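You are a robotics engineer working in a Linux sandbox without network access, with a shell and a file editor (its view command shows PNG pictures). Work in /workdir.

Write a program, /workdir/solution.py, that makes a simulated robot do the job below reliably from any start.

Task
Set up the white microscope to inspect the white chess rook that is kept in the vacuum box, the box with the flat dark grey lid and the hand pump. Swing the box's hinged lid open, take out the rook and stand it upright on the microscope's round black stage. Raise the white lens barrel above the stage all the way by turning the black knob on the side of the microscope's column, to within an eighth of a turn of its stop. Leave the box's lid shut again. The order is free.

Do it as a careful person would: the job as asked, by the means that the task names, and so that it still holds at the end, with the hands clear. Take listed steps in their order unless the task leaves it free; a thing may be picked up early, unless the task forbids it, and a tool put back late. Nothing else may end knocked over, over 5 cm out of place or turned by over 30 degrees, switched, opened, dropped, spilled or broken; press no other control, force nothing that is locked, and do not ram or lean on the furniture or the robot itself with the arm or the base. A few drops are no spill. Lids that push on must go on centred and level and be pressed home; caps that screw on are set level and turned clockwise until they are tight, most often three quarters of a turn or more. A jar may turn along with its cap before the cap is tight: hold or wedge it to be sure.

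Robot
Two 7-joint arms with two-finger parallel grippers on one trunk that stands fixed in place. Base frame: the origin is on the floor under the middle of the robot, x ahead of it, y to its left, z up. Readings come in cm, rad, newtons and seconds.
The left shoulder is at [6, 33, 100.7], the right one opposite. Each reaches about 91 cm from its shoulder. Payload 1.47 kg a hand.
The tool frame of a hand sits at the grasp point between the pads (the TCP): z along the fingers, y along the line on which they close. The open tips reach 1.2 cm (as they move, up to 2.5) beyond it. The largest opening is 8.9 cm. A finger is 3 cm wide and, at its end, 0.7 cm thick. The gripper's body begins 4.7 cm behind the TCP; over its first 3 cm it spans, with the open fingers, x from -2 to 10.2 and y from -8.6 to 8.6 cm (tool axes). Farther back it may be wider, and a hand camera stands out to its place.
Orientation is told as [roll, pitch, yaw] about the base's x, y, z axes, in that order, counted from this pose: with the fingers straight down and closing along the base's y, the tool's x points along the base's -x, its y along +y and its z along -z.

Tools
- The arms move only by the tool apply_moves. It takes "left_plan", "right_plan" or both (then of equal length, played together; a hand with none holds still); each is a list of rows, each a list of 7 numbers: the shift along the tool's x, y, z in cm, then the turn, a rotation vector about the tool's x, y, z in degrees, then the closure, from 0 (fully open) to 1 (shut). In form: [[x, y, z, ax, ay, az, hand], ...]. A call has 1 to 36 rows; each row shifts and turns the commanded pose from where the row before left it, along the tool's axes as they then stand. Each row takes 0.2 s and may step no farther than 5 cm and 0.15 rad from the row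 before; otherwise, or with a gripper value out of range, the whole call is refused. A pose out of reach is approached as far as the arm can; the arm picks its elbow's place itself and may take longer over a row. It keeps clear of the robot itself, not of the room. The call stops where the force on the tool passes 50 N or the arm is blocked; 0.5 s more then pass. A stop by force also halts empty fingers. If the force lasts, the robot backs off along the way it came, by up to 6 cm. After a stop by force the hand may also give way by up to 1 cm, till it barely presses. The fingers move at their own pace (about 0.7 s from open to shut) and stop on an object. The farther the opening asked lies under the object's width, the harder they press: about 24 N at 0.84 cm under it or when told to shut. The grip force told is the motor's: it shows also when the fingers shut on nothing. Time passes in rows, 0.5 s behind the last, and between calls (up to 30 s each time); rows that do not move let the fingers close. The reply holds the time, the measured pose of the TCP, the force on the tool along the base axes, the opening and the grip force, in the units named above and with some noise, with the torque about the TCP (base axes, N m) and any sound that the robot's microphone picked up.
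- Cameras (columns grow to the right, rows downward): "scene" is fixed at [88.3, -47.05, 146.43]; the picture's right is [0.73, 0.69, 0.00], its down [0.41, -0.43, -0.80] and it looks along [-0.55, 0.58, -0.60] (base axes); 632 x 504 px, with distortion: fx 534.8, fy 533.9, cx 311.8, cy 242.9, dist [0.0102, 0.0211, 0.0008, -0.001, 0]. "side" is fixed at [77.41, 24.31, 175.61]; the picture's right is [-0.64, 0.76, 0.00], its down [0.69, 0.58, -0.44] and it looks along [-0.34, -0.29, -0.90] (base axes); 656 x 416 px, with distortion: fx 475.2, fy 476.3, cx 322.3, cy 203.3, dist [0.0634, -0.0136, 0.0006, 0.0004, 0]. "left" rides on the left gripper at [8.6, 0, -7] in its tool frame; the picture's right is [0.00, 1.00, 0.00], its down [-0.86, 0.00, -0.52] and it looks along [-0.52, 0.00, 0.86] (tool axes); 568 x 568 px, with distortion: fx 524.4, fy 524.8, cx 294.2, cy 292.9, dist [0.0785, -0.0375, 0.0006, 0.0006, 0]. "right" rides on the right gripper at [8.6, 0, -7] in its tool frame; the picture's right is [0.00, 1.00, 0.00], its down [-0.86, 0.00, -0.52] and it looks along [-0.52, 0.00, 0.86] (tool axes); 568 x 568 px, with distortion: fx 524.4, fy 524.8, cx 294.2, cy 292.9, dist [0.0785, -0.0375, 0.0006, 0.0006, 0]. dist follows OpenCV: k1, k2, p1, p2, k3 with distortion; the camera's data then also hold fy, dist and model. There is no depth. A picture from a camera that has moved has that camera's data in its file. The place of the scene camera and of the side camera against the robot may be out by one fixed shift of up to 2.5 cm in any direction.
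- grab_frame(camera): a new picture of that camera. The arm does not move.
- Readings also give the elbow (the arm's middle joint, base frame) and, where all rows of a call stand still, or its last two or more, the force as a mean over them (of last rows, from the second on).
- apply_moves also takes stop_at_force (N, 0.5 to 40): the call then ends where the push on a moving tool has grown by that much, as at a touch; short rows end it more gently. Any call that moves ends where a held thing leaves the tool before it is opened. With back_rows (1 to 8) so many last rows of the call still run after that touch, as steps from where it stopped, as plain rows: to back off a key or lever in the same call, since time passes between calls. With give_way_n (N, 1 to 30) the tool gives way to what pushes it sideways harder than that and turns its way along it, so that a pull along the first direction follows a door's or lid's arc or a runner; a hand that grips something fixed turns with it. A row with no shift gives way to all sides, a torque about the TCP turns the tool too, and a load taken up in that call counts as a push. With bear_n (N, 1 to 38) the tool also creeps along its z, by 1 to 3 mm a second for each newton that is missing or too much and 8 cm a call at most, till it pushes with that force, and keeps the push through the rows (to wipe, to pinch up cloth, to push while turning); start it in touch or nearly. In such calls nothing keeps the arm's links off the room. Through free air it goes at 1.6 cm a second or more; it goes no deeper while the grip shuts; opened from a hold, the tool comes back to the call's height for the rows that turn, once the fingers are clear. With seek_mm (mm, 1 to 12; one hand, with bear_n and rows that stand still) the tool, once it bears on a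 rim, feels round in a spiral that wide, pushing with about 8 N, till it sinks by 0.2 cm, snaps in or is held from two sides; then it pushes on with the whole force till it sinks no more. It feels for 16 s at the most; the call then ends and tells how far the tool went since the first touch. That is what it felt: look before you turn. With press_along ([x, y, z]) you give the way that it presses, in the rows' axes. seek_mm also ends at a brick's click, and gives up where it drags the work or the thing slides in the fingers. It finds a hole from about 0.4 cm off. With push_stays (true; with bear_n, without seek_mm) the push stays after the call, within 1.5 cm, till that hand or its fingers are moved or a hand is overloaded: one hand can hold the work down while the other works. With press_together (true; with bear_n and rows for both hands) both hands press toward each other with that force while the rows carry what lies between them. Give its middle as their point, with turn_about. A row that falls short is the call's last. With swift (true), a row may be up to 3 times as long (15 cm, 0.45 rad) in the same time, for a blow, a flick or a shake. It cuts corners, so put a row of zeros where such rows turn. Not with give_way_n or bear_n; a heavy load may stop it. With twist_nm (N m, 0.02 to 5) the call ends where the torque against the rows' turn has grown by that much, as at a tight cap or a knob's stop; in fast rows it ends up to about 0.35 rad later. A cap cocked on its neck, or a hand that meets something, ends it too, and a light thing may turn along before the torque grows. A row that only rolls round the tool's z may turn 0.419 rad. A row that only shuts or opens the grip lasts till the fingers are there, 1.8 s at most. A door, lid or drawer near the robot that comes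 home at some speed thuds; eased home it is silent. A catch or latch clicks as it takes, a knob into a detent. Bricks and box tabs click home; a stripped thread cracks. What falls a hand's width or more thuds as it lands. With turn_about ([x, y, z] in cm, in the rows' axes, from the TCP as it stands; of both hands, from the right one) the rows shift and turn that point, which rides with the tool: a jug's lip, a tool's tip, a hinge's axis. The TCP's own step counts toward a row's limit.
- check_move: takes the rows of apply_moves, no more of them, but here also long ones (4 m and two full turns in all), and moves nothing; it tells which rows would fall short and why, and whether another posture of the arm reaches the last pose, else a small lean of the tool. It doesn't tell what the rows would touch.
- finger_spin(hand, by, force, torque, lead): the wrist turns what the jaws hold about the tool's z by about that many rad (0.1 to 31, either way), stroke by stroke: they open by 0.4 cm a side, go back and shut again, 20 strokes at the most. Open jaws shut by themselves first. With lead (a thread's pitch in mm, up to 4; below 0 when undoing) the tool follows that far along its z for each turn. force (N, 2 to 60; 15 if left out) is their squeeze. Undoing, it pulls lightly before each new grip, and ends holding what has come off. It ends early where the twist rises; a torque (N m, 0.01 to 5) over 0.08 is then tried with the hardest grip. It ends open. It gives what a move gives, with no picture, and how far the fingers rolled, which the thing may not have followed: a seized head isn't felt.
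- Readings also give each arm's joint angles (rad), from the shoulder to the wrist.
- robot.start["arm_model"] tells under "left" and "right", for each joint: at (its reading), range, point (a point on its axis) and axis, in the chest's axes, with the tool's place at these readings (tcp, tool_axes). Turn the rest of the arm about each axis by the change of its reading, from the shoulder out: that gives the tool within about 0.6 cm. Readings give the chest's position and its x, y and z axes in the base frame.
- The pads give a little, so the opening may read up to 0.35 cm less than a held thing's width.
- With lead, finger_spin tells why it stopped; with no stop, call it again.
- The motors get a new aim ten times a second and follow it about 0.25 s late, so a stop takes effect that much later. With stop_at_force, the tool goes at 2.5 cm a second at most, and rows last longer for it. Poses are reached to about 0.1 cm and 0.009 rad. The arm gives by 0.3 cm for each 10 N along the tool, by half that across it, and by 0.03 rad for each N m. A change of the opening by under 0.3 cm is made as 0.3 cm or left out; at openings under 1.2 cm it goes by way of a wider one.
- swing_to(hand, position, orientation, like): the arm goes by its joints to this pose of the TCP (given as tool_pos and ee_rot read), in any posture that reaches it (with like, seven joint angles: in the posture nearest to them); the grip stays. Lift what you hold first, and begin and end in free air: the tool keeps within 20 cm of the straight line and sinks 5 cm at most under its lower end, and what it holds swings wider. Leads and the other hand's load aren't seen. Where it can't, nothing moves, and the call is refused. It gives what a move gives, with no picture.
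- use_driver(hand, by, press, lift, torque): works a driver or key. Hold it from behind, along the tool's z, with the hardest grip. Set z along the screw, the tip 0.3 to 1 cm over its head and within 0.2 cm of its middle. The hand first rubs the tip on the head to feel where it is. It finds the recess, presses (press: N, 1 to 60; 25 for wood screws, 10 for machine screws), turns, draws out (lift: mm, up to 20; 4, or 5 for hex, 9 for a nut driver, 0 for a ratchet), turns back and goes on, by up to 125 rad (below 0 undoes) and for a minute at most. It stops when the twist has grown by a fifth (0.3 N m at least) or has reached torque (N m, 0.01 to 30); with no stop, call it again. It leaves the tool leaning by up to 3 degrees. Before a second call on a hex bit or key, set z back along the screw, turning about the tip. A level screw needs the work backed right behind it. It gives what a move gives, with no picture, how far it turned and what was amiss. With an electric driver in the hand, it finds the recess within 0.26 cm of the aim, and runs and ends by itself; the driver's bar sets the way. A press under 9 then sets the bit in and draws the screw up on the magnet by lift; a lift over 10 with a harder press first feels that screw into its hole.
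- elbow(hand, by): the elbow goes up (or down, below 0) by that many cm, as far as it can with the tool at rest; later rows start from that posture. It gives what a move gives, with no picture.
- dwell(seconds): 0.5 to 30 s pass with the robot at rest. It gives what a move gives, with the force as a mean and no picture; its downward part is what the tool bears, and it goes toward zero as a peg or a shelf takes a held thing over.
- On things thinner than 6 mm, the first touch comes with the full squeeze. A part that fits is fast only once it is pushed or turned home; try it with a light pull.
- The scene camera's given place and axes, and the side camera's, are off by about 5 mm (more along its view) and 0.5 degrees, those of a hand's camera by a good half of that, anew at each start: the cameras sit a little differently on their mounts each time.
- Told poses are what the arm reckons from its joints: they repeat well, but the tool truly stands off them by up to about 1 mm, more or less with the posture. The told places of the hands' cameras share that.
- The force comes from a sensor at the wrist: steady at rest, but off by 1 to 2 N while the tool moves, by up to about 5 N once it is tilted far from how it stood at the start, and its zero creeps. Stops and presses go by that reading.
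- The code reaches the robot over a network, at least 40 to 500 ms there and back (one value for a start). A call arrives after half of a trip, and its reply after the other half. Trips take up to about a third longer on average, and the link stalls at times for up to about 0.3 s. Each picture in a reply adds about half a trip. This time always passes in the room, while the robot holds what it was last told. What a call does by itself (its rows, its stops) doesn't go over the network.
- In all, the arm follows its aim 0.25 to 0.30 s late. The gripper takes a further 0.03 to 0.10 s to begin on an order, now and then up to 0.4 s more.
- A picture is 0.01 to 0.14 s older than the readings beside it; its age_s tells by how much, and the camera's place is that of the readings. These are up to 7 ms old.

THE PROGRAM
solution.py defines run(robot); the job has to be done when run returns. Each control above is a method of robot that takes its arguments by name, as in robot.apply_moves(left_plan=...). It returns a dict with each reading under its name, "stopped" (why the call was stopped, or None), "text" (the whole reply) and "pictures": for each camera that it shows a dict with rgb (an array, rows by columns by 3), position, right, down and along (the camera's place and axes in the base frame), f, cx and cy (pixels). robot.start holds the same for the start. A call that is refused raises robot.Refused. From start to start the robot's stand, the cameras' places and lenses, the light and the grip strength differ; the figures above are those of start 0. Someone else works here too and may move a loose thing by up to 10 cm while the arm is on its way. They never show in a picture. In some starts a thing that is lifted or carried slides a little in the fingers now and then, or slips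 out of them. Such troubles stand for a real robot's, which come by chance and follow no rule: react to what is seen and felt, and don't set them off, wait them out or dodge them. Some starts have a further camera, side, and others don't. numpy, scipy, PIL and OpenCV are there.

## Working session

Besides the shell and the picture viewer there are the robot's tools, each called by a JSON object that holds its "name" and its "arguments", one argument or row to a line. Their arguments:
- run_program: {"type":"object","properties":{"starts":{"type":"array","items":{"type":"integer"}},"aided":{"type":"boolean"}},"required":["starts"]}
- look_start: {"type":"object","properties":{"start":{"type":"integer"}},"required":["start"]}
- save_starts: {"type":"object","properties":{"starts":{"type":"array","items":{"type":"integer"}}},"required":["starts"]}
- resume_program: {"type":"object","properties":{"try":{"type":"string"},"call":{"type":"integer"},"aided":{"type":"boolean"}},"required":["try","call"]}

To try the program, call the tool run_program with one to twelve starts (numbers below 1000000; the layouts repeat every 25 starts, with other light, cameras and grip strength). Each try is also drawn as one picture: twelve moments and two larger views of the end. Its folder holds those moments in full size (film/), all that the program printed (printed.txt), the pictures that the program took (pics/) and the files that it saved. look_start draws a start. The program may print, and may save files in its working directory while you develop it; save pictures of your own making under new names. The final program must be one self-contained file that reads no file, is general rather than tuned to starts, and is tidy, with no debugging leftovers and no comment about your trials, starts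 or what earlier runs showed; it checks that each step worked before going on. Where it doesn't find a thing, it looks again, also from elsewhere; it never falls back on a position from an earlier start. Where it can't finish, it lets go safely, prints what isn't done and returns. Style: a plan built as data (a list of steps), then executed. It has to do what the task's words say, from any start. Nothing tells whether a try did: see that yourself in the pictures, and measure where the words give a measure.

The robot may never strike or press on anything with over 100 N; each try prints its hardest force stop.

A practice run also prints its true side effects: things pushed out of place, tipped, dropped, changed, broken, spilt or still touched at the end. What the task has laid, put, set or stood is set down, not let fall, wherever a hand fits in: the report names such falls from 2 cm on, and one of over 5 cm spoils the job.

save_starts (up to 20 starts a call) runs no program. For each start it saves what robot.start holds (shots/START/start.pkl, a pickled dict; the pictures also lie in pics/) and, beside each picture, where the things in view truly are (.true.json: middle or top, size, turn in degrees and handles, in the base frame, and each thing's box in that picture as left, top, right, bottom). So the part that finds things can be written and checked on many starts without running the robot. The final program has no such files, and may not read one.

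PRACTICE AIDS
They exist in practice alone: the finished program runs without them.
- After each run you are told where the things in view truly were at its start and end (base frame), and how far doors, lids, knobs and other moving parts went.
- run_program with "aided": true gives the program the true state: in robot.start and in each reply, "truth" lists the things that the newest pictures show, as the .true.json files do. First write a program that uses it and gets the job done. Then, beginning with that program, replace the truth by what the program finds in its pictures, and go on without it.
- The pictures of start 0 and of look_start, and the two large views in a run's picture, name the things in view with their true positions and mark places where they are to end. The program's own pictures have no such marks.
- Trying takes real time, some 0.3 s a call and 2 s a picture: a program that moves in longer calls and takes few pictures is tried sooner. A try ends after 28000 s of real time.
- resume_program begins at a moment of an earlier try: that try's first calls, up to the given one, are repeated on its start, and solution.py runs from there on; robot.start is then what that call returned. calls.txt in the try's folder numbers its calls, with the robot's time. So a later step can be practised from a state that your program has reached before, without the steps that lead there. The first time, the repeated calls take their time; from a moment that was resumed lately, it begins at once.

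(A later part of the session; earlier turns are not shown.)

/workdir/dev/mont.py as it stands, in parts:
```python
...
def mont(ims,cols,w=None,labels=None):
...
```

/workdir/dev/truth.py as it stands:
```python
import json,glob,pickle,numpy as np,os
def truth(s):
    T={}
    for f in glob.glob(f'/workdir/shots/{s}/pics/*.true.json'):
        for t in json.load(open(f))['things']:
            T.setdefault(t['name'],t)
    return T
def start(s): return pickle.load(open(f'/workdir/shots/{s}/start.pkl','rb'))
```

View /workdir/view/a.png

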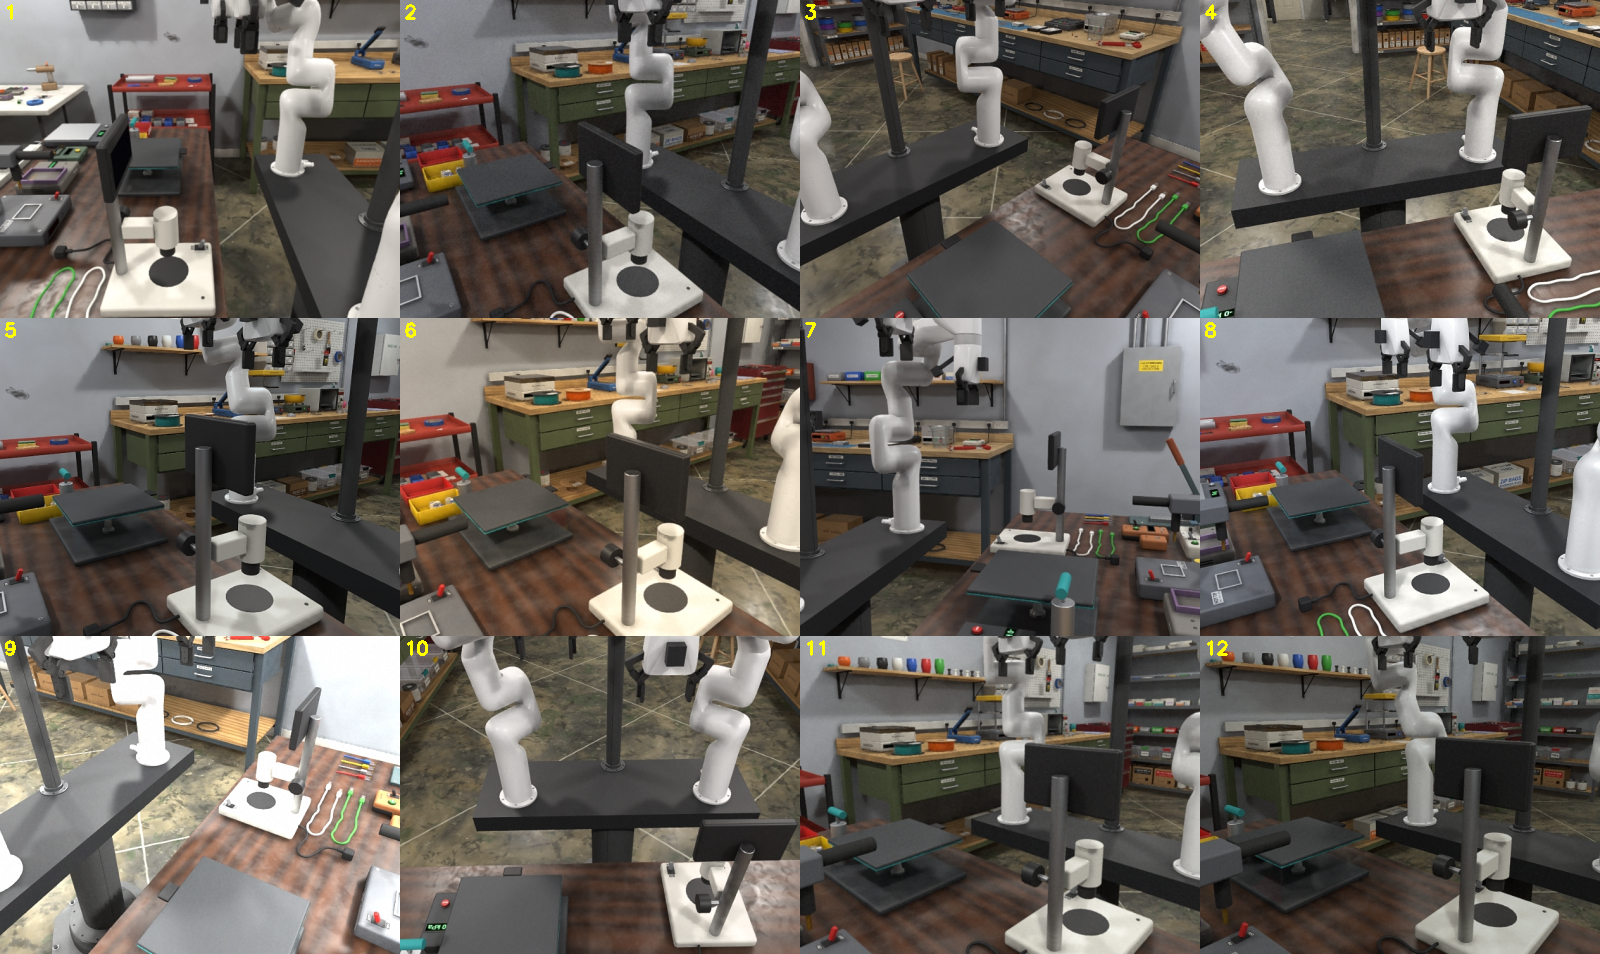

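View /workdir/view/b.png

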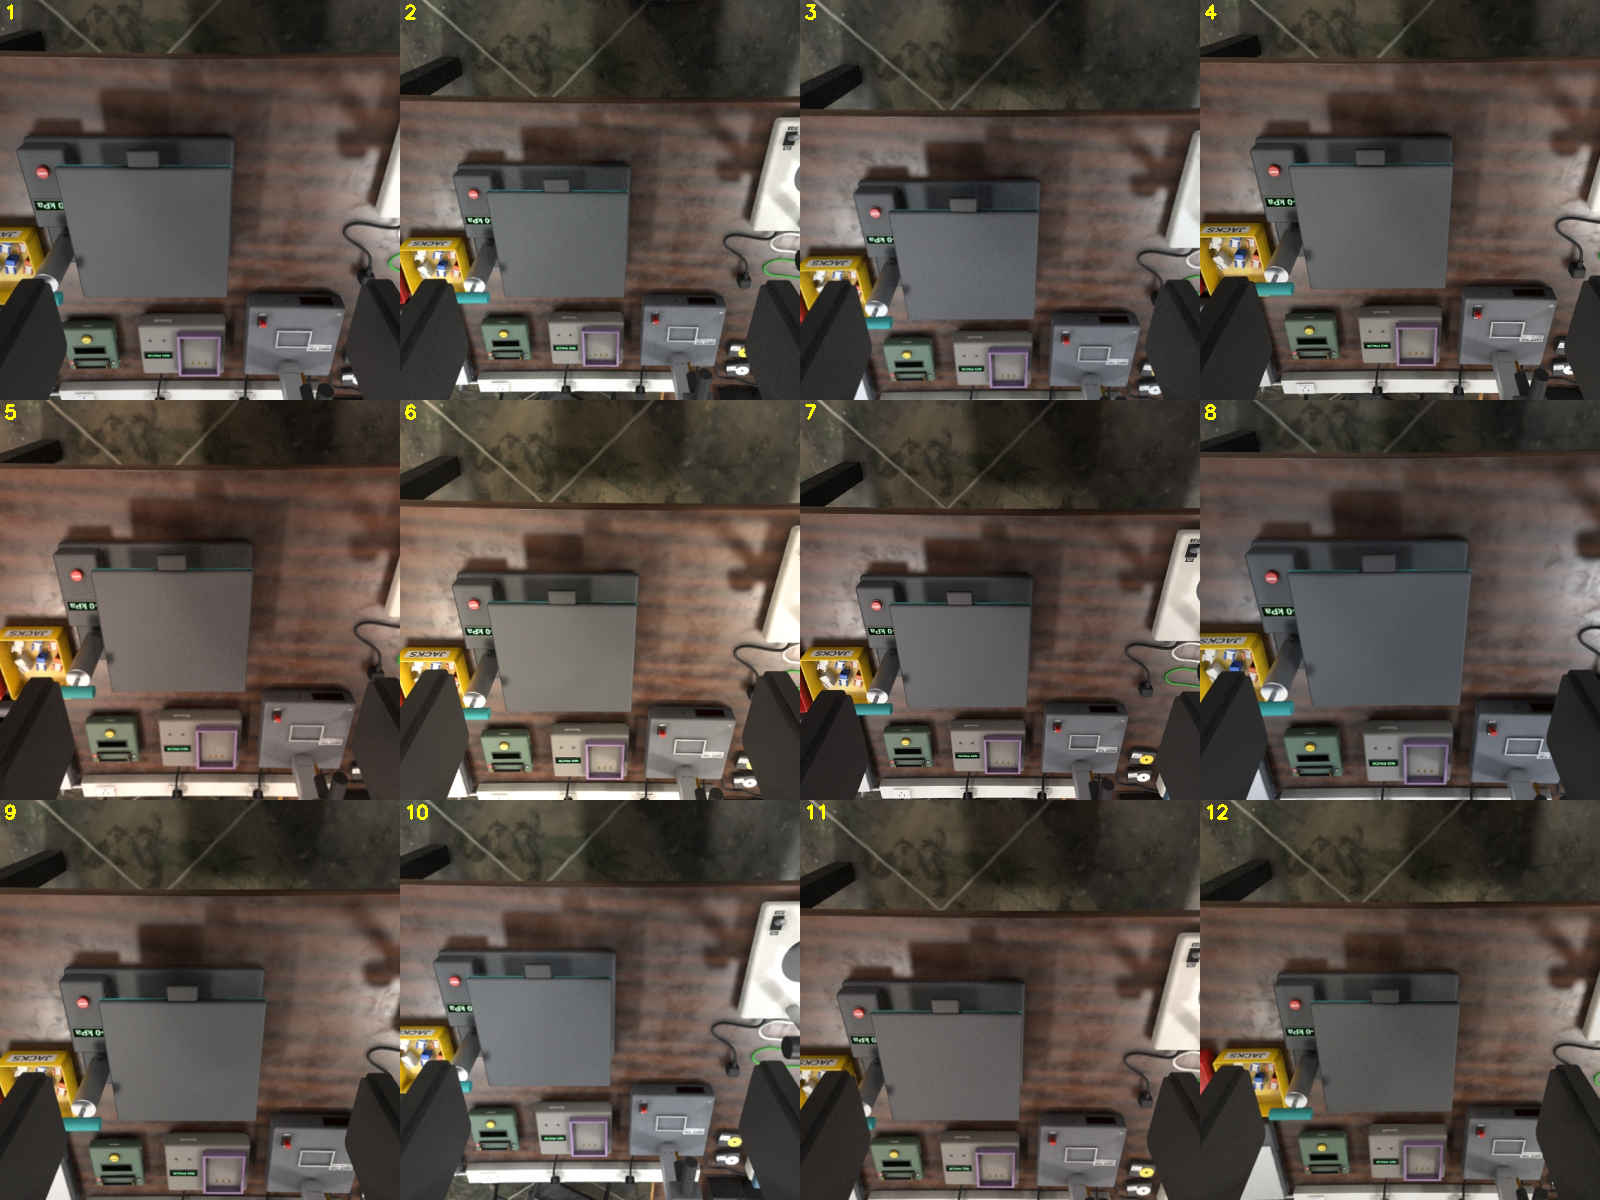

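View /workdir/view/c.png

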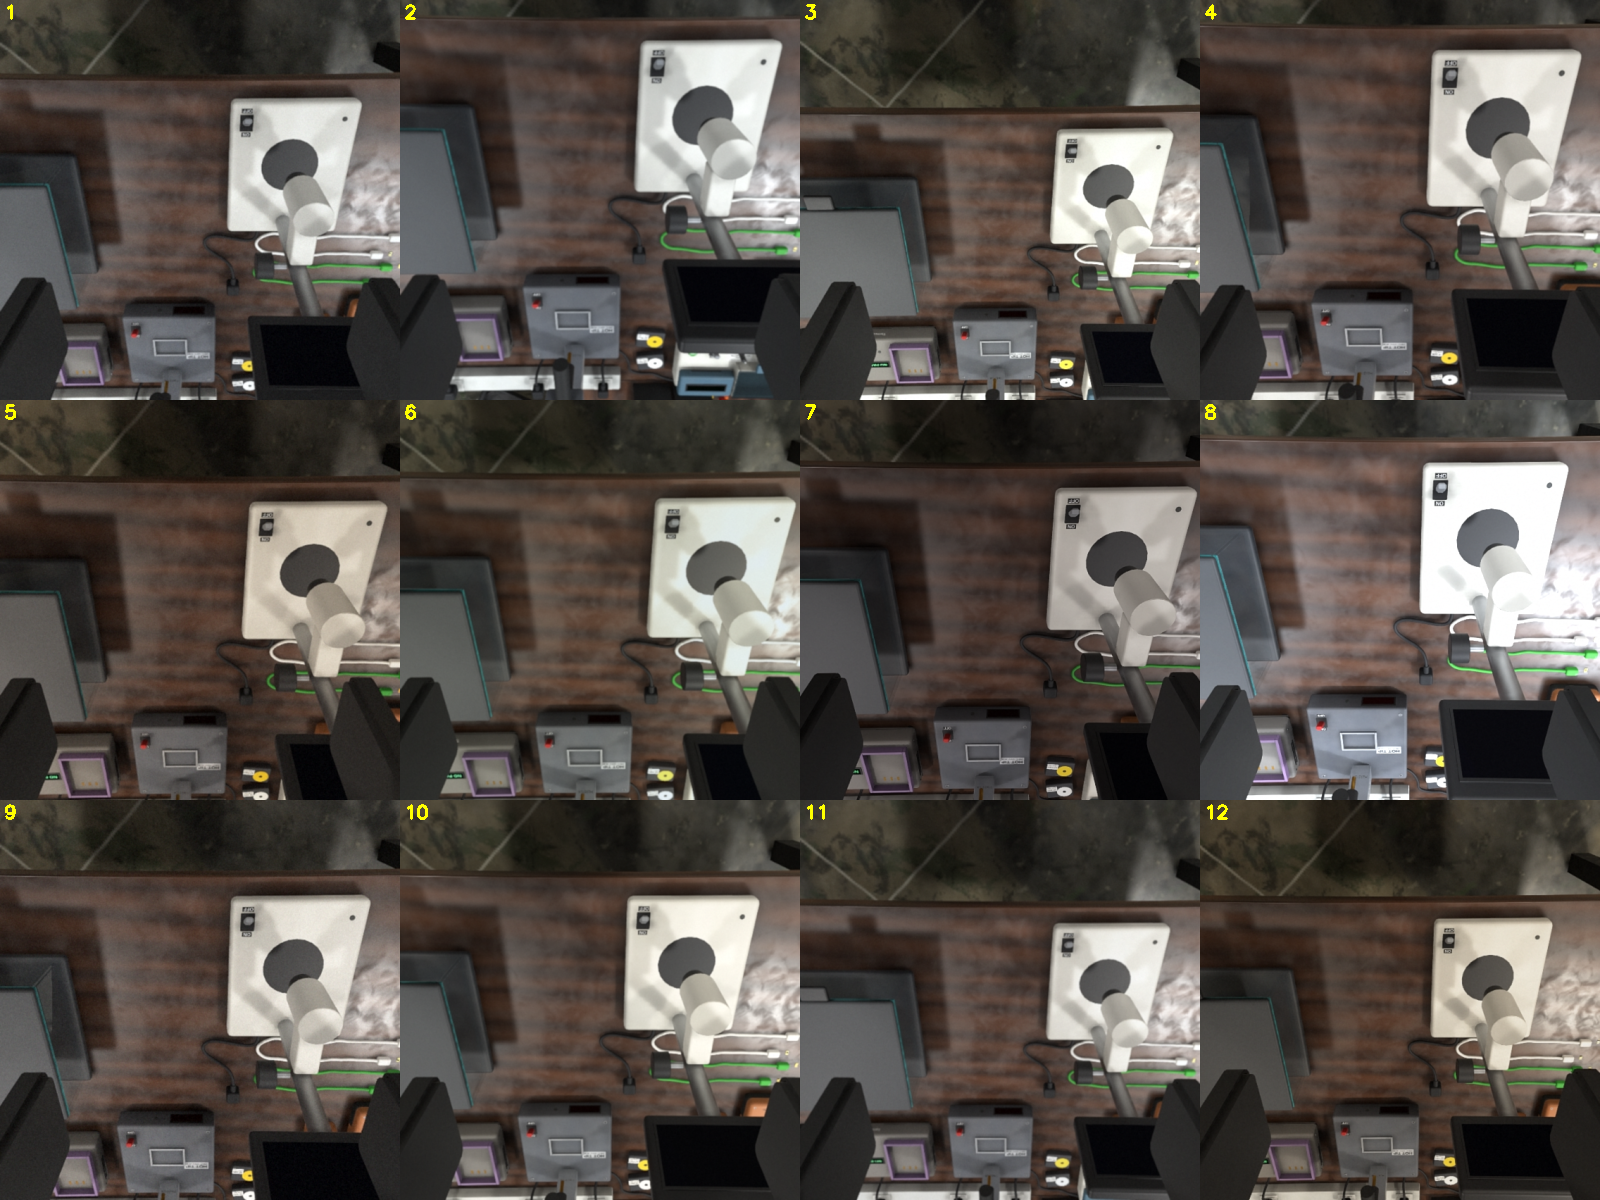

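```bash
cd /workdir; cat > dev/cam.py <<'EOF'
import numpy as np,cv2
def KD(p):
    K=np.array([[p['f'],0,p['cx']],[0,p.get('fy',p['f']),p['cy']],[0,0,1.]])
    return K,np.array(p.get('dist',[0]*5),float)
def Rm(p): return np.array([p['right'],p['down'],p['along']],float)
def proj(p,X):
    X=np.atleast_2d(np.array(X,float)); K,D=KD(p)
    c=(X-np.array(p['position']))@Rm(p).T
    return cv2.projectPoints(c,np.zeros(3),np.zeros(3),K,D)[0][:,0]
def ray(p,uv):
    K,D=KD(p); n=cv2.undistortPoints(np.array(uv,float).reshape(-1,1,2),K,D)[:,0]
    d=np.c_[n,np.ones(len(n))]@Rm(p)
    return d/np.linalg.norm(d,axis=1)[:,None]
def hit(p,uv,val,ax=2):
    d=ray(p,uv); o=np.array(p['position'])
    return o+d*((val-o[ax])/d[:,ax])[:,None]
def crop(p,X,half,out=600,gamma=0.7):
    uv=proj(p,X)[0]; dist=np.linalg.norm(np.array(X)-p['position']); r=half*p['f']/dist
    s=out/(2*r)
    M=np.array([[s,0,out/2-s*uv[0]],[0,s,out/2-s*uv[1]]])
    im=cv2.warpAffine(p['rgb'][...,::-1],M,(out,out),flags=cv2.INTER_CUBIC)
    return (255*(im/255.)**gamma).astype(np.uint8),M
EOF
python3 -c "
import sys; sys.path.insert(0,'dev')
from truth import *; from cam import *; from mont import mont
ims=[]
for s,c in [(8,'side'),(12,'side'),(24,'side'),(5,'scene'),(34,'side'),(20,'side')]:
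    T=truth(s);p=start(s)['pictures'][c]
    X=np.array(T['vacuum box lid']['centre'])+[0,-3,-3]
    ims.append(crop(p,X,22,520)[0])
cv2.imwrite('view/a.png',mont(ims,3))
ims=[]
for s,c in [(1,'scene'),(4,'scene'),(5,'scene'),(29,'scene'),(7,'scene'),(15,'scene')]:
    T=truth(s);p=start(s)['pictures'][c]
    X=np.array(T['microscope stage']['top'])+[4,0,15]
    ims.append(crop(p,X,23,520)[0])
cv2.imwrite('view/b.png',mont(ims,3))
"

```

```text
(no output)
```

View /workdir/view/a.png

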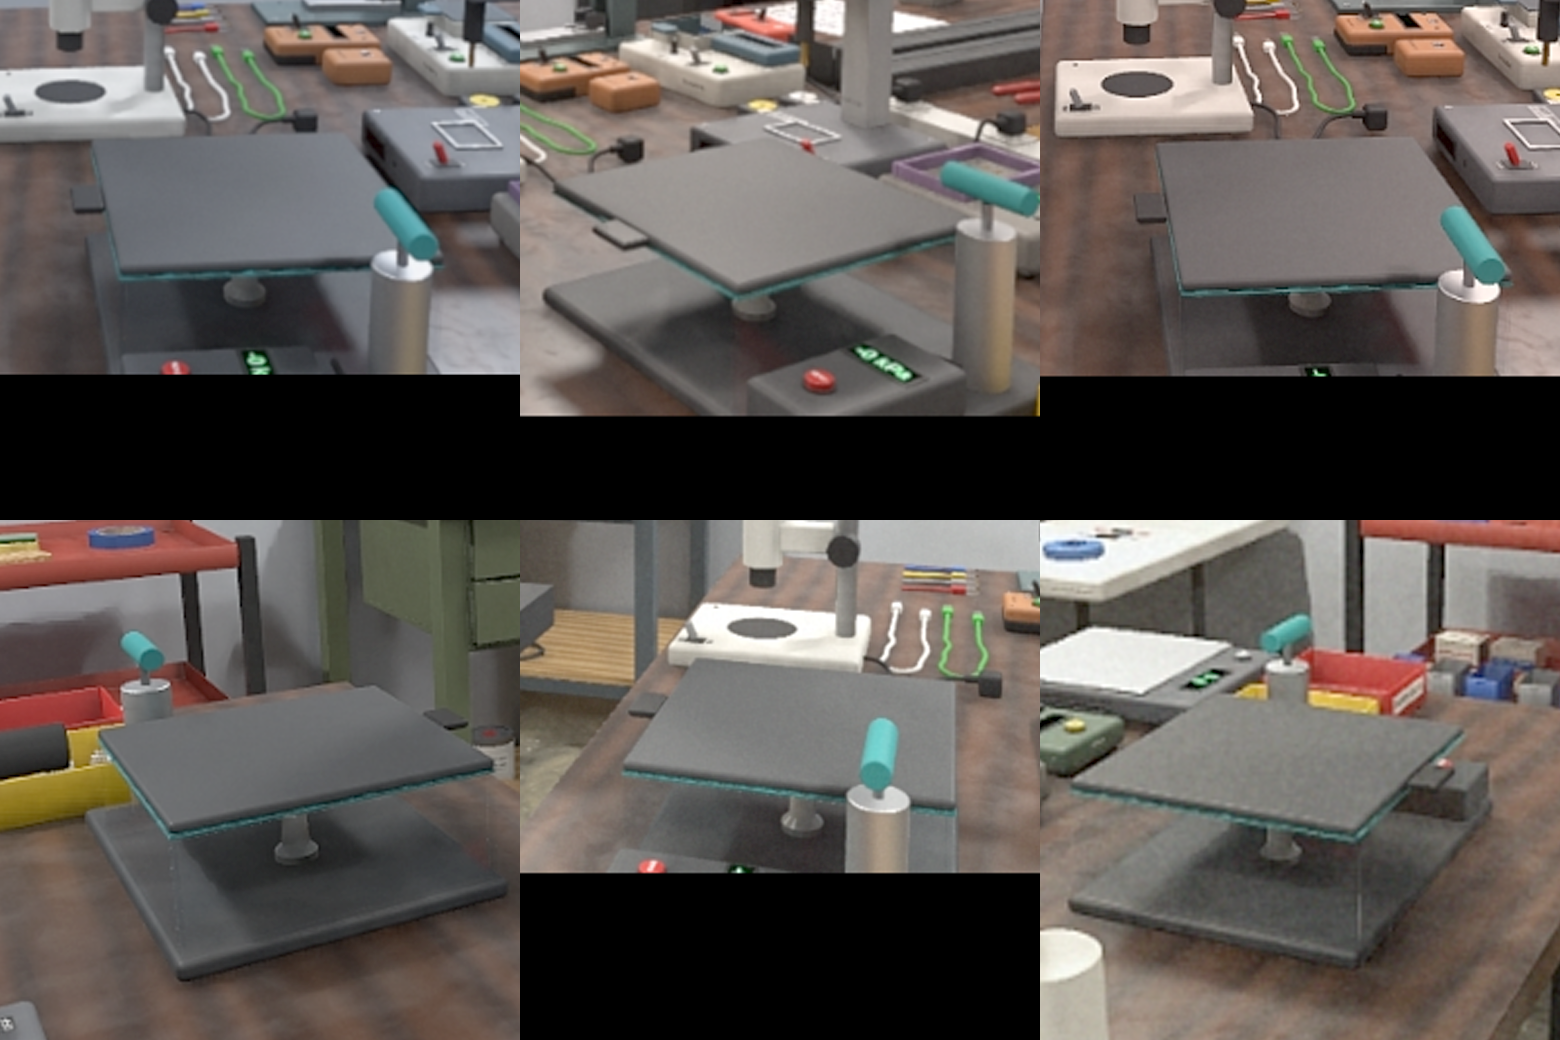

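View /workdir/view/b.png

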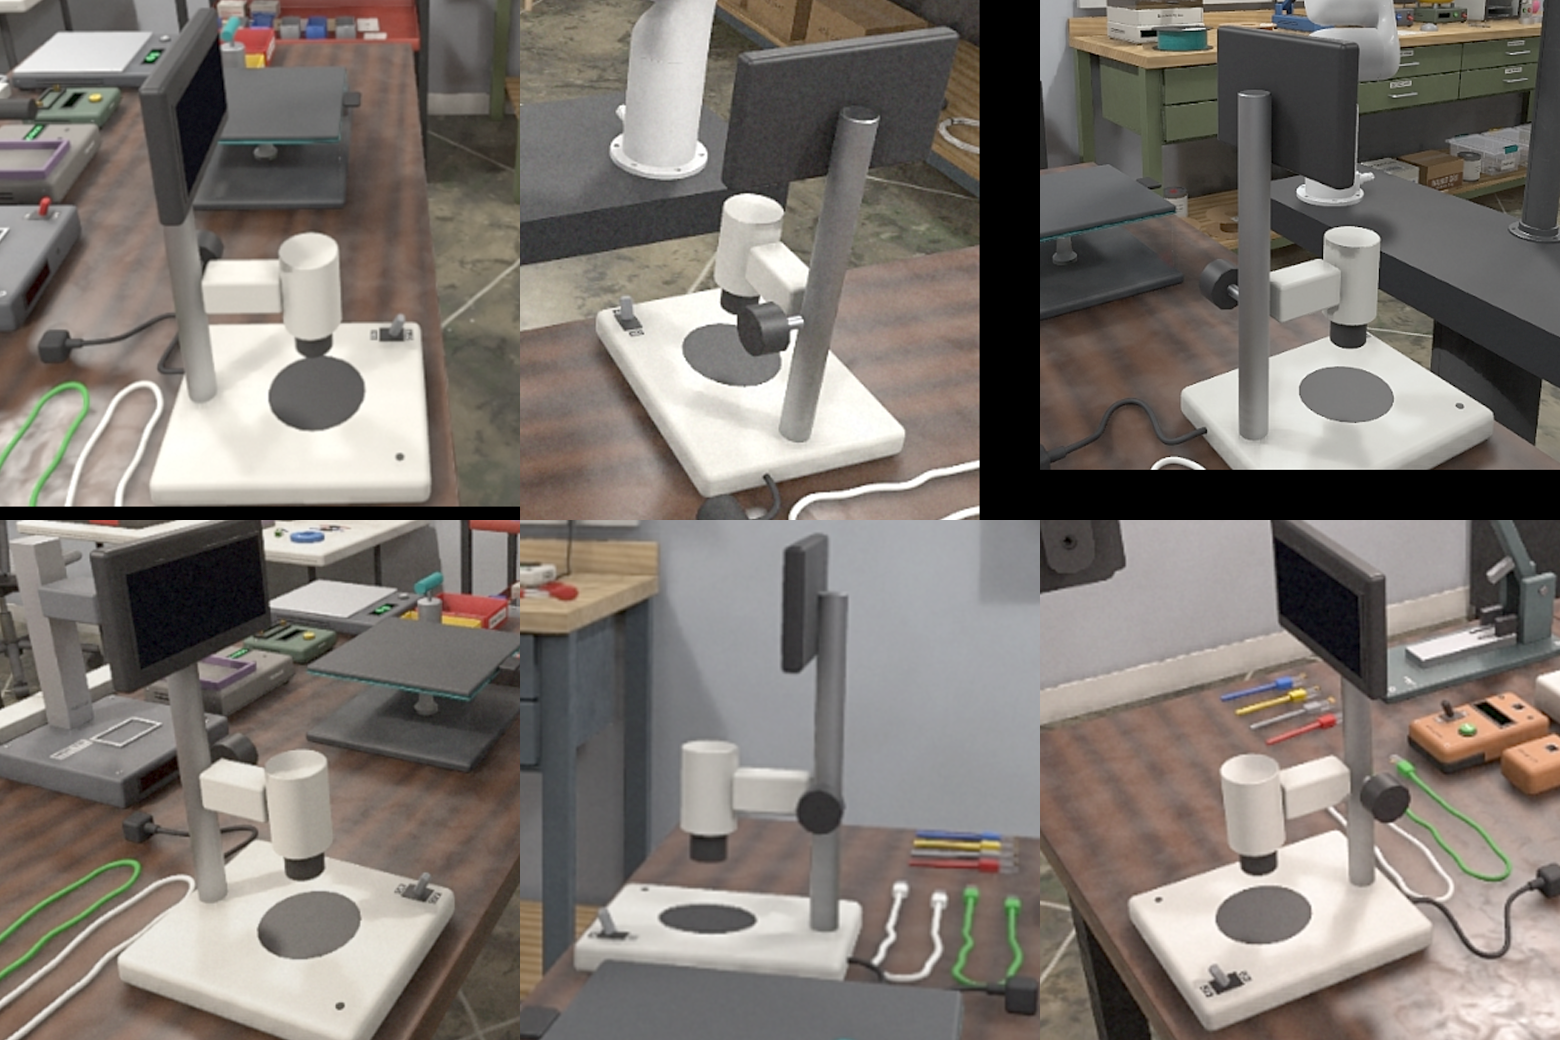

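```bash
cd /workdir; cat > dev/kin.py <<'EOF'
import numpy as np,pickle
from scipy.spatial.transform import Rotation as Rot
from scipy.optimize import least_squares
S0=pickle.load(open('/workdir/shots/0/start.pkl','rb'))
AM=S0['arm_model']; CH=np.array([0,0,100.7])
def fk(hand,q):
    m=AM[hand]; R=np.eye(3); t=np.zeros(3); pts=[]
    for i in range(7):
        a=np.array(m['axis'][i]);a=a/np.linalg.norm(a); p=np.array(m['point'][i])
        pts.append(R@p+t+CH)
        Ri=Rot.from_rotvec(a*(q[i]-m['at'][i])).as_matrix()
        t=R@(p-Ri@p)+t; R=R@Ri
    return R@np.array(m['tcp'])+t+CH, R@np.array(m['tool_axes']).T, np.array(pts)
def ik(hand,p,R,q0,w=0.02):
    m=AM[hand]; lo,hi=np.array(m['range']).T
    def f(q):
        P,Q,_=fk(hand,q)
        return np.r_[P-p,20*Rot.from_matrix(R.T@Q).as_rotvec(),w*(q-q0)]
    r=least_squares(f,np.clip(q0,lo+.03,hi-.03),bounds=(lo+.02,hi-.02))
    return r.x,np.linalg.norm(r.fun[:6])
def frame(z,x):
    z=np.array(z,float);z/=np.linalg.norm(z);x=np.array(x,float);x-=z*(x@z);x/=np.linalg.norm(x)
    return np.c_[x,np.cross(z,x),z]
def follow(hand,poses,q=None,show=True):
    q=np.array(AM[hand]['at']) if q is None else q
    p,R,_=fk(hand,q)
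    for name,P,Q in poses:
        rv=Rot.from_matrix(R.T@Q).as_rotvec(); n=int(max(np.linalg.norm(P-p)/4,np.linalg.norm(rv)/.15,1))+1
        worst=0
        for k in range(1,n+1):
            q,e=ik(hand,p+(P-p)*k/n,R@Rot.from_rotvec(rv*k/n).as_matrix(),q); worst=max(worst,e)
        p,R=np.array(P,float),Q
        pts=fk(hand,q)[2]
        if show: print(f'{name:14s}',np.round(q,2),'err %.2f'%worst,'elbow',np.round(pts[3]),'wrist',np.round(pts[4]))
    return q
EOF
python3 -c "
import sys; sys.path.insert(0,'dev')
from kin import *
np.set_printoptions(suppress=True,linewidth=200)
d=np.radians
for dx,dy in [(0,0),(0,-10),(-5,-10)]:
    o=np.array([dx,dy,0.]); print(dx,dy)
    L=[('yaw',np.array([45,-15,115.]),frame([0,0,-1],[0,1,0])),
    ('knob pre',o+[63,15,105],frame([0,1,0],[0,0,1])),
    ('knob',o+[63,25,89],frame([0,1,0],[0,0,1])),
    ('knob-60',o+[63,25,89],frame([0,1,0],[-.87,0,.5])),
    ('knob+60',o+[63,25,89],frame([0,1,0],[.87,0,.5])),
    ('stage',o+[52.5,30,81],frame([0,np.sin(d(80)),-np.cos(d(80))],[0,0,1])),
    ('side grasp',o+[50,8,78],frame([np.sin(d(80)),0,-np.cos(d(80))],[0,0,1])),
    ('side grasp45',o+[52,10,78],frame([.7,.7,-np.cos(d(80))],[0,0,1])),
    ('up',o+[50,0,100],frame([0,0,-1],[0,1,0])),
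    ('tab',o+[50,-17.5,85],frame([np.cos(d(15)),0,-np.sin(d(15))],[0,1,0])),
    ('tab50',o+[60,-17.5,104],frame([np.cos(d(35)),0,-np.sin(d(35))],[0,1,0])),
    ('tab100',o+[79,-17.5,109.5],frame([np.cos(d(55)),0,-np.sin(d(55))],[0,1,0])),
    ('above',o+[64,-17.5,95],frame([0,0,-1],[-1,0,0])),
    ('rook',o+[64,-17.5,80],frame([0,0,-1],[-1,0,0])),
    ]
    follow('right',L)
"

```

```text
0 0
yaw            [ 0.84 -0.14 -0.37  1.65 -0.05  1.62 -1.1 ] err 0.00 elbow [  8. -34. 130.] wrist [ 38. -18. 140.]
knob pre       [ 0.56  0.68 -0.19  1.44  1.89  1.28 -2.14] err 0.00 elbow [ 26. -22. 120.] wrist [ 57. -10. 109.]
knob           [ 0.64  1.15 -0.12  1.06  2.03  1.17 -2.27] err 0.00 elbow [ 30. -16. 108.] wrist [57.  0. 94.]
knob-60        [ 1.07  1.4  -1.01  1.12  2.75  1.49 -3.03] err 0.00 elbow [ 24.  -9. 103.] wrist [56.  0. 92.]
knob+60        [ 0.91  1.25 -0.66  1.09  2.44  1.38 -1.08] err 0.00 elbow [ 26. -12. 106.] wrist [57.  0. 93.]
stage          [ 1.28  1.27 -0.82  1.37  2.57  1.3  -2.17] err 0.00 elbow [ 18.  -6. 106.] wrist [46.  6. 89.]
side grasp     [ 0.33  0.69  0.3   2.28  3.03  1.21 -3.03] err 14.80 elbow [ 27. -24. 120.] wrist [ 35. -12.  88.]
side grasp45   [ 0.81  0.68 -0.1   2.16  3.03  1.1  -3.03] err 12.51 elbow [ 22. -17. 120.] wrist [36. -7. 90.]
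up             [ 1.05  0.28 -0.48  1.63  0.13  1.27 -1.02] err 0.00 elbow [ 14. -23. 128.] wrist [ 44.  -4. 125.]
tab            [ 1.04  0.14 -0.45  2.72 -2.49  1.03  1.44] err 0.00 elbow [ 12. -27. 129.] wrist [ 28. -19.  99.]
tab50          [ 0.89 -0.15 -0.62  2.27 -1.46  0.27 -0.02] err 0.00 elbow [  8. -35. 130.] wrist [ 40. -25. 118.]
tab100         [ 0.44  0.55 -0.3   1.19  0.03  0.82 -1.35] err 0.00 elbow [ 24. -26. 123.] wrist [ 59. -19. 125.]
above          [ 0.24  0.46  0.02  1.48 -0.01  1.21 -2.87] err 0.00 elbow [ 23. -29. 125.] wrist [ 57. -20. 120.]
rook           [ 0.24  0.63  0.02  1.66 -0.02  0.86 -2.87] err 0.00 elbow [ 27. -28. 121.] wrist [ 57. -20. 105.]
0 -10
yaw            [ 0.84 -0.14 -0.37  1.65 -0.05  1.62 -1.1 ] err 0.00 elbow [  8. -34. 130.] wrist [ 38. -18. 140.]
knob pre       [ 0.5   0.58 -0.32  1.63  1.84  1.48 -2.17] err 0.00 elbow [ 25. -25. 122.] wrist [ 57. -20. 109.]
knob           [ 0.57  0.97 -0.22  1.4   2.01  1.38 -2.36] err 0.00 elbow [ 29. -19. 113.] wrist [ 58. -10.  94.]
knob-60        [ 1.12  1.39 -1.14  1.47  2.8   1.81 -3.03] err 0.00 elbow [ 23.  -9. 104.] wrist [ 56. -10.  92.]
knob+60        [ 0.94  1.14 -0.79  1.44  2.43  1.66 -1.14] err 0.00 elbow [ 26. -12. 109.] wrist [ 57. -10.  93.]
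stage          [ 1.35  1.22 -0.95  1.73  2.58  1.59 -2.22] err 0.00 elbow [ 17.  -6. 108.] wrist [46. -4. 90.]
side grasp     [ 0.23  0.58  0.25  2.5   3.03  1.32 -3.03] err 12.15 elbow [ 26. -27. 122.] wrist [ 33. -19.  89.]
side grasp45   [ 0.71  0.59 -0.16  2.39  2.9   1.26 -3.01] err 9.93 elbow [ 22. -20. 122.] wrist [ 35. -16.  90.]
up             [ 0.75  0.07 -0.28  1.86  0.02  1.21 -1.11] err 0.00 elbow [ 12. -29. 130.] wrist [ 43. -13. 125.]
tab            [ 0.61  0.04 -0.38  2.84 -2.89  1.05  1.52] err 0.00 elbow [ 12. -31. 130.] wrist [ 28. -28.  99.]
tab50          [ 0.4  -0.17 -0.43  2.34 -1.48  0.02 -0.16] err 0.00 elbow [  7. -35. 130.] wrist [ 39. -35. 117.]
tab100         [ 0.35  0.48 -0.36  1.31  0.17  0.77 -1.58] err 0.00 elbow [ 24. -29. 124.] wrist [ 59. -27. 125.]
above          [ 0.06  0.39  0.05  1.57 -0.02  1.17 -3.03] err 0.00 elbow [ 22. -32. 126.] wrist [ 56. -28. 120.]
rook           [ 0.06  0.58  0.04  1.75 -0.03  0.82 -3.03] err 0.00 elbow [ 26. -32. 122.] wrist [ 56. -28. 105.]
-5 -10
yaw            [ 0.84 -0.14 -0.37  1.65 -0.05  1.62 -1.1 ] err 0.00 elbow [  8. -34. 130.] wrist [ 38. -18. 140.]
knob pre       [ 0.62  0.44 -0.41  1.85  1.86  1.48 -2.25] err 0.00 elbow [ 21. -25. 125.] wrist [ 52. -20. 110.]
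knob           [ 0.67  0.85 -0.28  1.64  2.08  1.42 -2.45] err 0.00 elbow [ 27. -18. 116.] wrist [ 53. -10.  95.]
knob-60        [ 1.31  1.39 -1.2   1.72  2.87  1.89 -3.03] err 0.00 elbow [ 18.  -6. 104.] wrist [ 51. -10.  92.]
knob+60        [ 1.09  1.06 -0.85  1.68  2.45  1.72 -1.21] err 0.00 elbow [ 22. -11. 112.] wrist [ 52. -10.  94.]
stage          [ 1.51  1.19 -1.    1.91  2.64  1.63 -2.24] err 0.00 elbow [ 12.  -5. 109.] wrist [42. -3. 90.]
side grasp     [ 0.2   0.56  0.3   2.64  3.03  1.44 -3.03] err 12.91 elbow [ 25. -28. 123.] wrist [ 28. -20.  89.]
side grasp45   [ 0.82  0.54 -0.19  2.53  3.    1.34 -3.03] err 10.75 elbow [ 20. -19. 123.] wrist [ 30. -16.  90.]
up             [ 0.58 -0.08 -0.05  2.03 -0.    1.19 -1.03] err 0.00 elbow [  9. -32. 130.] wrist [ 38. -14. 125.]
tab            [-1.61 -1.38  2.2   2.99  0.37 -1.42 -0.25] err 0.00 elbow [ 11.  -4. 103.] wrist [ 21. -35.  90.]
tab50          [-1.46 -0.81  1.04  2.4  -1.47 -0.8   0.23] err 0.00 elbow [  8. -13. 123.] wrist [ 36. -35. 120.]
tab100         [-2.84 -1.07  1.47  0.46 -1.57 -1.37  1.37] err 2.37 elbow [ 32. -30. 115.] wrist [ 62. -29. 132.]
above          [-2.74 -0.99  2.23  0.82 -2.42 -1.57 -0.22] err 1.96 elbow [ 32. -27. 114.] wrist [ 66. -29. 120.]
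rook           [-2.67 -1.08  2.31  1.15 -2.37 -1.21 -0.33] err 0.00 elbow [ 32. -24. 111.] wrist [ 66. -30. 105.]
```

```bash
cd /workdir; cat > dev/lib0.py <<'EOF'
import numpy as np, cv2, pickle, time, os
from scipy.spatial.transform import Rotation as Rot
np.set_printoptions(suppress=True,precision=2,linewidth=200)
R0=np.diag([-1.,1,-1]); d=np.radians
def frame(z,x):
    z=np.array(z,float);z/=np.linalg.norm(z);x=np.array(x,float);x=x-z*(x@z);x/=np.linalg.norm(x)
    return np.c_[x,np.cross(z,x),z]
class B:
    def __init__(s,robot):
        s.r=robot; s.last=robot.start; s.g={h:(0. if robot.start[h+'_gripper_width']>8.5 else 1-robot.start[h+'_gripper_width']/8.9) for h in('left','right')}; s.n=0
    def pose(s,h):
        return np.array(s.last[h+'_tool_pos'],float),Rot.from_euler('xyz',s.last[h+'_ee_rot']).as_matrix()@R0
    def rows(s,h,poses,step=4.,ang=.14):
        p,R=s.pose(h); out=[]
        for P,Q in poses:
            P=p if P is None else np.array(P,float); Q=R if Q is None else Q
            rv=Rot.from_matrix(R.T@Q).as_rotvec(); n=max(1,int(np.ceil(max(np.linalg.norm(P-p)/step,np.linalg.norm(rv)/ang))))
            for k in range(n):
                Rk=R@Rot.from_rotvec(rv*k/n).as_matrix()
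                out.append([*map(float,Rk.T@(P-p)/n),*map(float,np.degrees(rv/n)),s.g[h]])
            p,R=P,Q
        return out
    def show(s,tag,h):
        r=s.last
        print(tag,'t',r['time_s'],h,r[h+'_tool_pos'],r[h+'_ee_rot'],'F',r[h+'_ft_force'],'T',r[h+'_ft_torque'],'w',r[h+'_gripper_width'],r[h+'_grasp_force'],'q',np.array(r[h+'_joint angles']),'STOP' if r['stopped'] else '',r['stopped'] or '')
    def path(s,h,poses,step=4.,ang=.14,tag='',**kw):
        rows=s.rows(h,poses,step,ang)
        for i in range(0,len(rows),36):
            s.last=s.r.apply_moves(**{h+'_plan':rows[i:i+36]},**kw)
            if s.last['stopped']: break
        s.show(tag,h); return s.last
    def go(s,h,P,Q=None,**kw): return s.path(h,[(P,Q)],**kw)
    def grip(s,h,g):
        s.g[h]=float(g); s.last=s.r.apply_moves(**{h+'_plan':[[0,0,0,0,0,0,float(g)]]*2}); s.show('grip',h)
    def swing(s,h,P,Q,like=None):
        e=Rot.from_matrix(Q@R0).as_euler('xyz')
        kw={} if like is None else {'like':[float(v) for v in like]}
        s.last=s.r.swing_to(hand=h,position=[float(v) for v in P],orientation=[float(v) for v in e],**kw); s.show('swing',h)
    def snap(s,cam,name):
        r=s.r.grab_frame(camera=cam); s.last=r
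        pickle.dump(r,open(name+'.pkl','wb')); return r
def aim(target,campos,up=(0,0,1)):
    """tool pose which puts the camera at campos looking at target; picture-up side toward `up`"""
    a=np.array(target,float)-campos; a/=np.linalg.norm(a)
    u=np.array(up,float); u=u-a*(u@a); u/=np.linalg.norm(u)
    c,sn=.854,.52
    R=frame(c*a+sn*u,c*u-sn*a)
    return np.array(campos,float)-R@[8.6,0,-7],R
EOF
cat dev/lib0.py > solution.py; cat >> solution.py <<'EOF'
def run(robot):
    print(os.getcwd(),os.listdir('.'),[m for m in dir(robot) if not m.startswith('_')])
    b=B(robot)
    t=time.time()
    r=b.go('right',[42,-15,110],frame([0,0,-1],[-1,0,0]))
    print(time.time()-t,list(r),list(r['pictures'])); print(r['text'])
    t=time.time(); r=b.snap('left','a'); print(time.time()-t,list(r),list(r['pictures'])); print(r['text'])
    print(robot.check_move(right_plan=[[0,60,0,0,0,0,0]]))
    # look at the right gripper from the left hand, from the side
    P,Q=aim([40,-15,118],np.array([40,28,128.]),up=(-1,0,0))
    b.go('left',P,Q); b.snap('left','g_side_open'); b.snap('right','self_open')
    b.grip('right',.5); b.snap('left','g_side_half'); b.snap('right','self_half')
    b.grip('right',.75); b.snap('right','self_75')
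    b.grip('right',1); b.snap('left','g_side_shut'); b.snap('right','self_shut')
    b.go('right',None,frame([0,0,-1],[0,1,0])); b.snap('left','g_front_shut')
    b.grip('right',.5); b.snap('left','g_front_half')
    b.grip('right',0); b.snap('left','g_front_open')
EOF
```

```text
(no output)
```

{"name": "run_program", "arguments": {
  "starts": [0],
  "aided": true
}}

```text
start 0: the program crashed; ended at 2 s after 3 calls; force stops 0; side effects: none; picture: runs/003_start0/film.png
truly, at the start (base frame, cm): vacuum box lid middle [63.8, -17.5, 84.7], turned to -0.0 degrees (shut 0.0, open 100.0); microscope stage top [52.5, 30.0, 77.0], turned -90.0 degrees; microscope focus knob middle [63.0, 25.3, 89.0], turned to 300.0 degrees (shut 0.0, open 300.0); microscope head middle [54.2, 30.0, 88.6], slid to 3.6 (shut 0.0, open 3.7)
truly, at the end (base frame, cm): vacuum box lid middle [63.8, -17.5, 84.7], turned to -0.0 degrees (shut 0.0, open 100.0); microscope stage top [52.5, 30.0, 77.0], turned -90.0 degrees; microscope focus knob middle [63.0, 25.3, 89.0], turned to 300.0 degrees (shut 0.0, open 300.0); vacuum box vent button middle [55.5, -33.7, 79.4], slid to -0.0 (shut 0.0, open 0.3); vacuum pump handle middle [71.0, -34.0, 90.0], slid to -0.0 (shut 0.0, open 7.0); vacuum box middle [64.0, -21.0, 80.5], turned -90.0 degrees; microscope head middle [54.2, 30.0, 88.6], slid to 3.6 (shut 0.0, open 3.7)
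truly, parts that move: vacuum box lid turns from 0 (shut) to 100 (open) degrees: -0 at the start, -0 to -0 on the way, -0 at the end; microscope focus knob turns from 0 (shut) to 300 (open) degrees: 300 at the start, 300 to 300 on the way, 300 at the end; microscope head slides from 0 (shut) to 37 (open) mm: 36 at the start, 36 to 36 on the way, 36 at the end; vacuum box vent button slides from 0 (shut) to 3 (open) mm: -0 at the start, -0 to -0 on the way, -0 at the end; vacuum pump handle slides from 0 (shut) to 70 (open) mm: -0 at the start, -0 to -0 on the way, -0 at the end
d', 'text', 'taken', 'truth', 'pictures'] ['left']
taken
{'stopped': None, 'text': 'right hand would fall short: row 1 (row 1: the arm would meet the other arm; short by 41.0 cm and 0.0 rad; no clear posture reaches the last pose from here)', 'right hand would fall short': 'row 1 (row 1: the arm would meet the other arm; short by 41.0 cm and 0.0 rad; no clear posture reaches the last pose from here)', 'truth': [{'name': 'vacuum box lid', 'centre': [63.8, -17.5, 84.7], 'handles': [[50.4, -17.5, 84.8]], 'moves': 'turns', 'axis': [0.0, 1.0, 0.0], 'pivot': [76.0, -18.0, 84.4], 'now': -0.0, 'shut_open': [0.0, 100.0]}, {'name': 'microscope stage', 'top': [52.5, 30.0, 77.0], 'size': [9.0, 9.0], 'yaw': -90.0}, {'name': 'microscope focus knob', 'centre': [63.0, 25.3, 89.0], 'handles': [[63.0, 25.0, 89.0]], 'moves': 'turns', 'axis': [0.0, -1.0, 0.0], 'pivot': [63.0, 26.0, 89.0], 'now': 300.0, 'shut_open': [0.0, 300.0]}, {'name': 'vacuum box vent button', 'centre': [55.5, -33.7, 79.4], 'handles': [[55.5, -33.7, 79.7]], 'moves': 'slides', 'axis': [0.0, 0.0, -1.0], 'now': -0.0, 'shut_open': [0.0, 0.3]}, {'name': 'vacuum pump handle', 'centre': [71.0, -34.0, 90.0], 'handles': [[71.0, -34.0, 90.0]], 'moves': 'slides',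 'axis': [0.0, 0.0, 1.0], 'now': -0.0, 'shut_open': [0.0, 7.0]}, {'name': 'vacuum box', 'centre': [64.0, -21.0, 80.5], 'size': [33.0, 25.0, 13.0], 'yaw': -90.0, 'tilt': 0, 'foot_top_z': [74.0, 87.0]}, {'name': 'microscope head', 'centre': [54.2, 30.0, 88.6], 'moves': 'slides', 'axis': [0.0, 0.0, -1.0], 'now': 3.6, 'shut_open': [0.0, 3.7]}], 'pictures': {}}
Traceback (most recent call last):
  File "solution.py", line 59, in run
    b.go('left',P,Q); b.snap('left','g_side_open'); b.snap('right','self_open')
    ~~~~^^^^^^^^^^^^
  File "solution.py", line 32, in go
    def go(s,h,P,Q=None,**kw): return s.path(h,[(P,Q)],**kw)
                                      ~~~~~~^^^^^^^^^^^^^^^^
  File "solution.py", line 27, in path
    rows=s.rows(h,poses,step,ang)
  File "solution.py", line 14, in rows
    p,R=s.pose(h); out=[]
        ~~~~~~^^^
  File "solution.py", line 12, in pose
    return np.array(s.last[h+'_tool_pos'],float),Rot.from_euler('xyz',s.last[h+'_ee_rot']).as_matrix()@R0
                    ~~~~~~^^^^^^^^^^^^^^^
KeyError: 'left_tool_pos'
```

```bash
cd /workdir; ls -R runs/003_start0 | head -40; cut -c1-600 runs/003_start0/printed.txt | head -40; cat runs/003_start0/calls.txt | cut -c1-300
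```

```text
runs/003_start0:
a.pkl
calls.txt
film
film.png
pics
printed.txt
solution.py

runs/003_start0/film:
00_0s.png
01_0s.png
02_0s.png
03_0s.png
04_0s.png
05_0s.png
06_2s.png
07_2s.png
08_2s.png
09_2s.png
10_2s.png
11_2s.png

runs/003_start0/pics:
000_left.json
000_left.png
000_right.json
000_right.png
000_scene.json
000_scene.png
000_side.json
000_side.png
002_left.json
002_left.png
/workdir/runs/003_start0 ['.link', 'solution.py', 'printed.txt', 'pics'] ['Refused', 'start']
 t 1.5 right [42.02, -15.0, 110.1] [0.002, 0.0, -0.004] F [-0.3, -0.1, 0.2] T [0.0, -0.04, 0.0] w 8.87 0.0 q [ 1.01 -0.29 -0.46  1.92 -0.12  1.48 -2.56]  
0.5893557071685791 ['stopped', 'text', 'time_s', 'left_tool_pos', 'left_ee_rot', 'left_ft_force', 'left_ft_torque', 'left_gripper_width', 'left_grasp_force', 'left_joint angles', 'left_elbow', 'right_tool_pos', 'right_ee_rot', 'right_ft_force', 'right_ft_torque', 'right_gripper_width', 'right_grasp_force', 'right_joint angles', 'right_elbow', "right joints allow a turn about the tool's z of", 'chest position', 'chest axes', 'truth', 'pictures'] []
time_s: 1.5
left_tool_pos: [36.9, 12.92, 124.94]
left_ee_rot: [0.0, 0.0, -0.002]
left_ft_force: [-0.1, 0.0, 0.1]
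left_ft_torque: [0.0, 0.0, 0.0]
left_gripper_width: 8.87
left_grasp_force: 0.0
left_joint angles: [0.923, -0.194, -0.278, 1.4, -0.056, 1.927, -2.513]
left_elbow: [6.72, 34.4, 130.41]
right_tool_pos: [42.02, -15.0, 110.1]
right_ee_rot: [0.002, 0.0, -0.004]
right_ft_force: [-0.3, -0.1, 0.2]
right_ft_torque: [0.0, -0.04, 0.0]
right_gripper_width: 8.87
right_grasp_force: 0.0
right_joint angles: [1.007, -0.286, -0.456, 1.918, -0.124, 1.48, -2.56]
right_elbow: [6.0, -37.4, 130.09]
right joints allow a turn about the tool's z of: [5.76, -0.524]
chest position: [0.0, 0.02, 100.71]
chest axes: [[1.0, 0.0, 0.0001], [0.0, 1.0, 0.0], [-0.0001, 0.0, 1.0]]
0.5697345733642578 ['stopped', 'text', 'taken', 'truth', 'pictures'] ['left']
taken
{'stopped': None, 'text': 'right hand would fall short: row 1 (row 1: the arm would meet the other arm; short by 41.0 cm and 0.0 rad; no clear posture reaches the last pose from here)', 'right hand would fall short': 'row 1 (row 1: the arm would meet the other arm; short by 41.0 cm and 0.0 rad; no clear posture reaches the last pose from here)', 'truth': [{'name': 'vacuum box lid', 'centre': [63.8, -17.5, 84.7], 'handles': [[50.4, -17.5, 84.8]], 'moves': 'turns', 'axis': [0.0, 1.0, 0.0], 'pivot': [76.0, -18.0, 84.4], 'now': -0.0, 'shut_open': [0.0, 100.0]}, {'name': 'microscope stage', 'top': 
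Traceback (most recent call last):
  File "solution.py", line 59, in run
    b.go('left',P,Q); b.snap('left','g_side_open'); b.snap('right','self_open')
    ~~~~^^^^^^^^^^^^
  File "solution.py", line 32, in go
    def go(s,h,P,Q=None,**kw): return s.path(h,[(P,Q)],**kw)
                                      ~~~~~~^^^^^^^^^^^^^^^^
  File "solution.py", line 27, in path
    rows=s.rows(h,poses,step,ang)
  File "solution.py", line 14, in rows
1 1.5 s apply_moves
2 1.7 s grab_frame
3 2.0 s check_move
```

```bash
cd /workdir; sed -i "s/r=s.r.grab_frame(camera=cam); s.last=r/r=s.r.grab_frame(camera=cam); r=dict(s.last,pictures=r['pictures'],truth=r.get('truth'))/" dev/lib0.py
cat dev/lib0.py > solution.py; cat >> solution.py <<'EOF'
def run(robot):
    b=B(robot)
    r=b.go('right',[42,-15,110],frame([0,0,-1],[-1,0,0]))
    # look at the right gripper from the left hand, from the side
    P,Q=aim([40,-15,120],np.array([40,28,128.]),up=(0,0,1))
    b.go('left',[45,12,125],frame([0,0,-1],[0,-1,0]))
    b.go('left',P,Q); b.snap('left','g_side_open'); b.snap('right','self_open')
    b.grip('right',.5); b.snap('left','g_side_half'); b.snap('right','self_half')
    b.grip('right',.75); b.snap('right','self_75')
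    b.grip('right',1); b.snap('left','g_side_shut'); b.snap('right','self_shut')
    b.go('right',None,frame([0,0,-1],[0,1,0])); b.snap('left','g_front_shut')
    b.grip('right',.5); b.snap('left','g_front_half')
    b.grip('right',0); b.snap('left','g_front_open')
EOF
```

```text
(no output)
```

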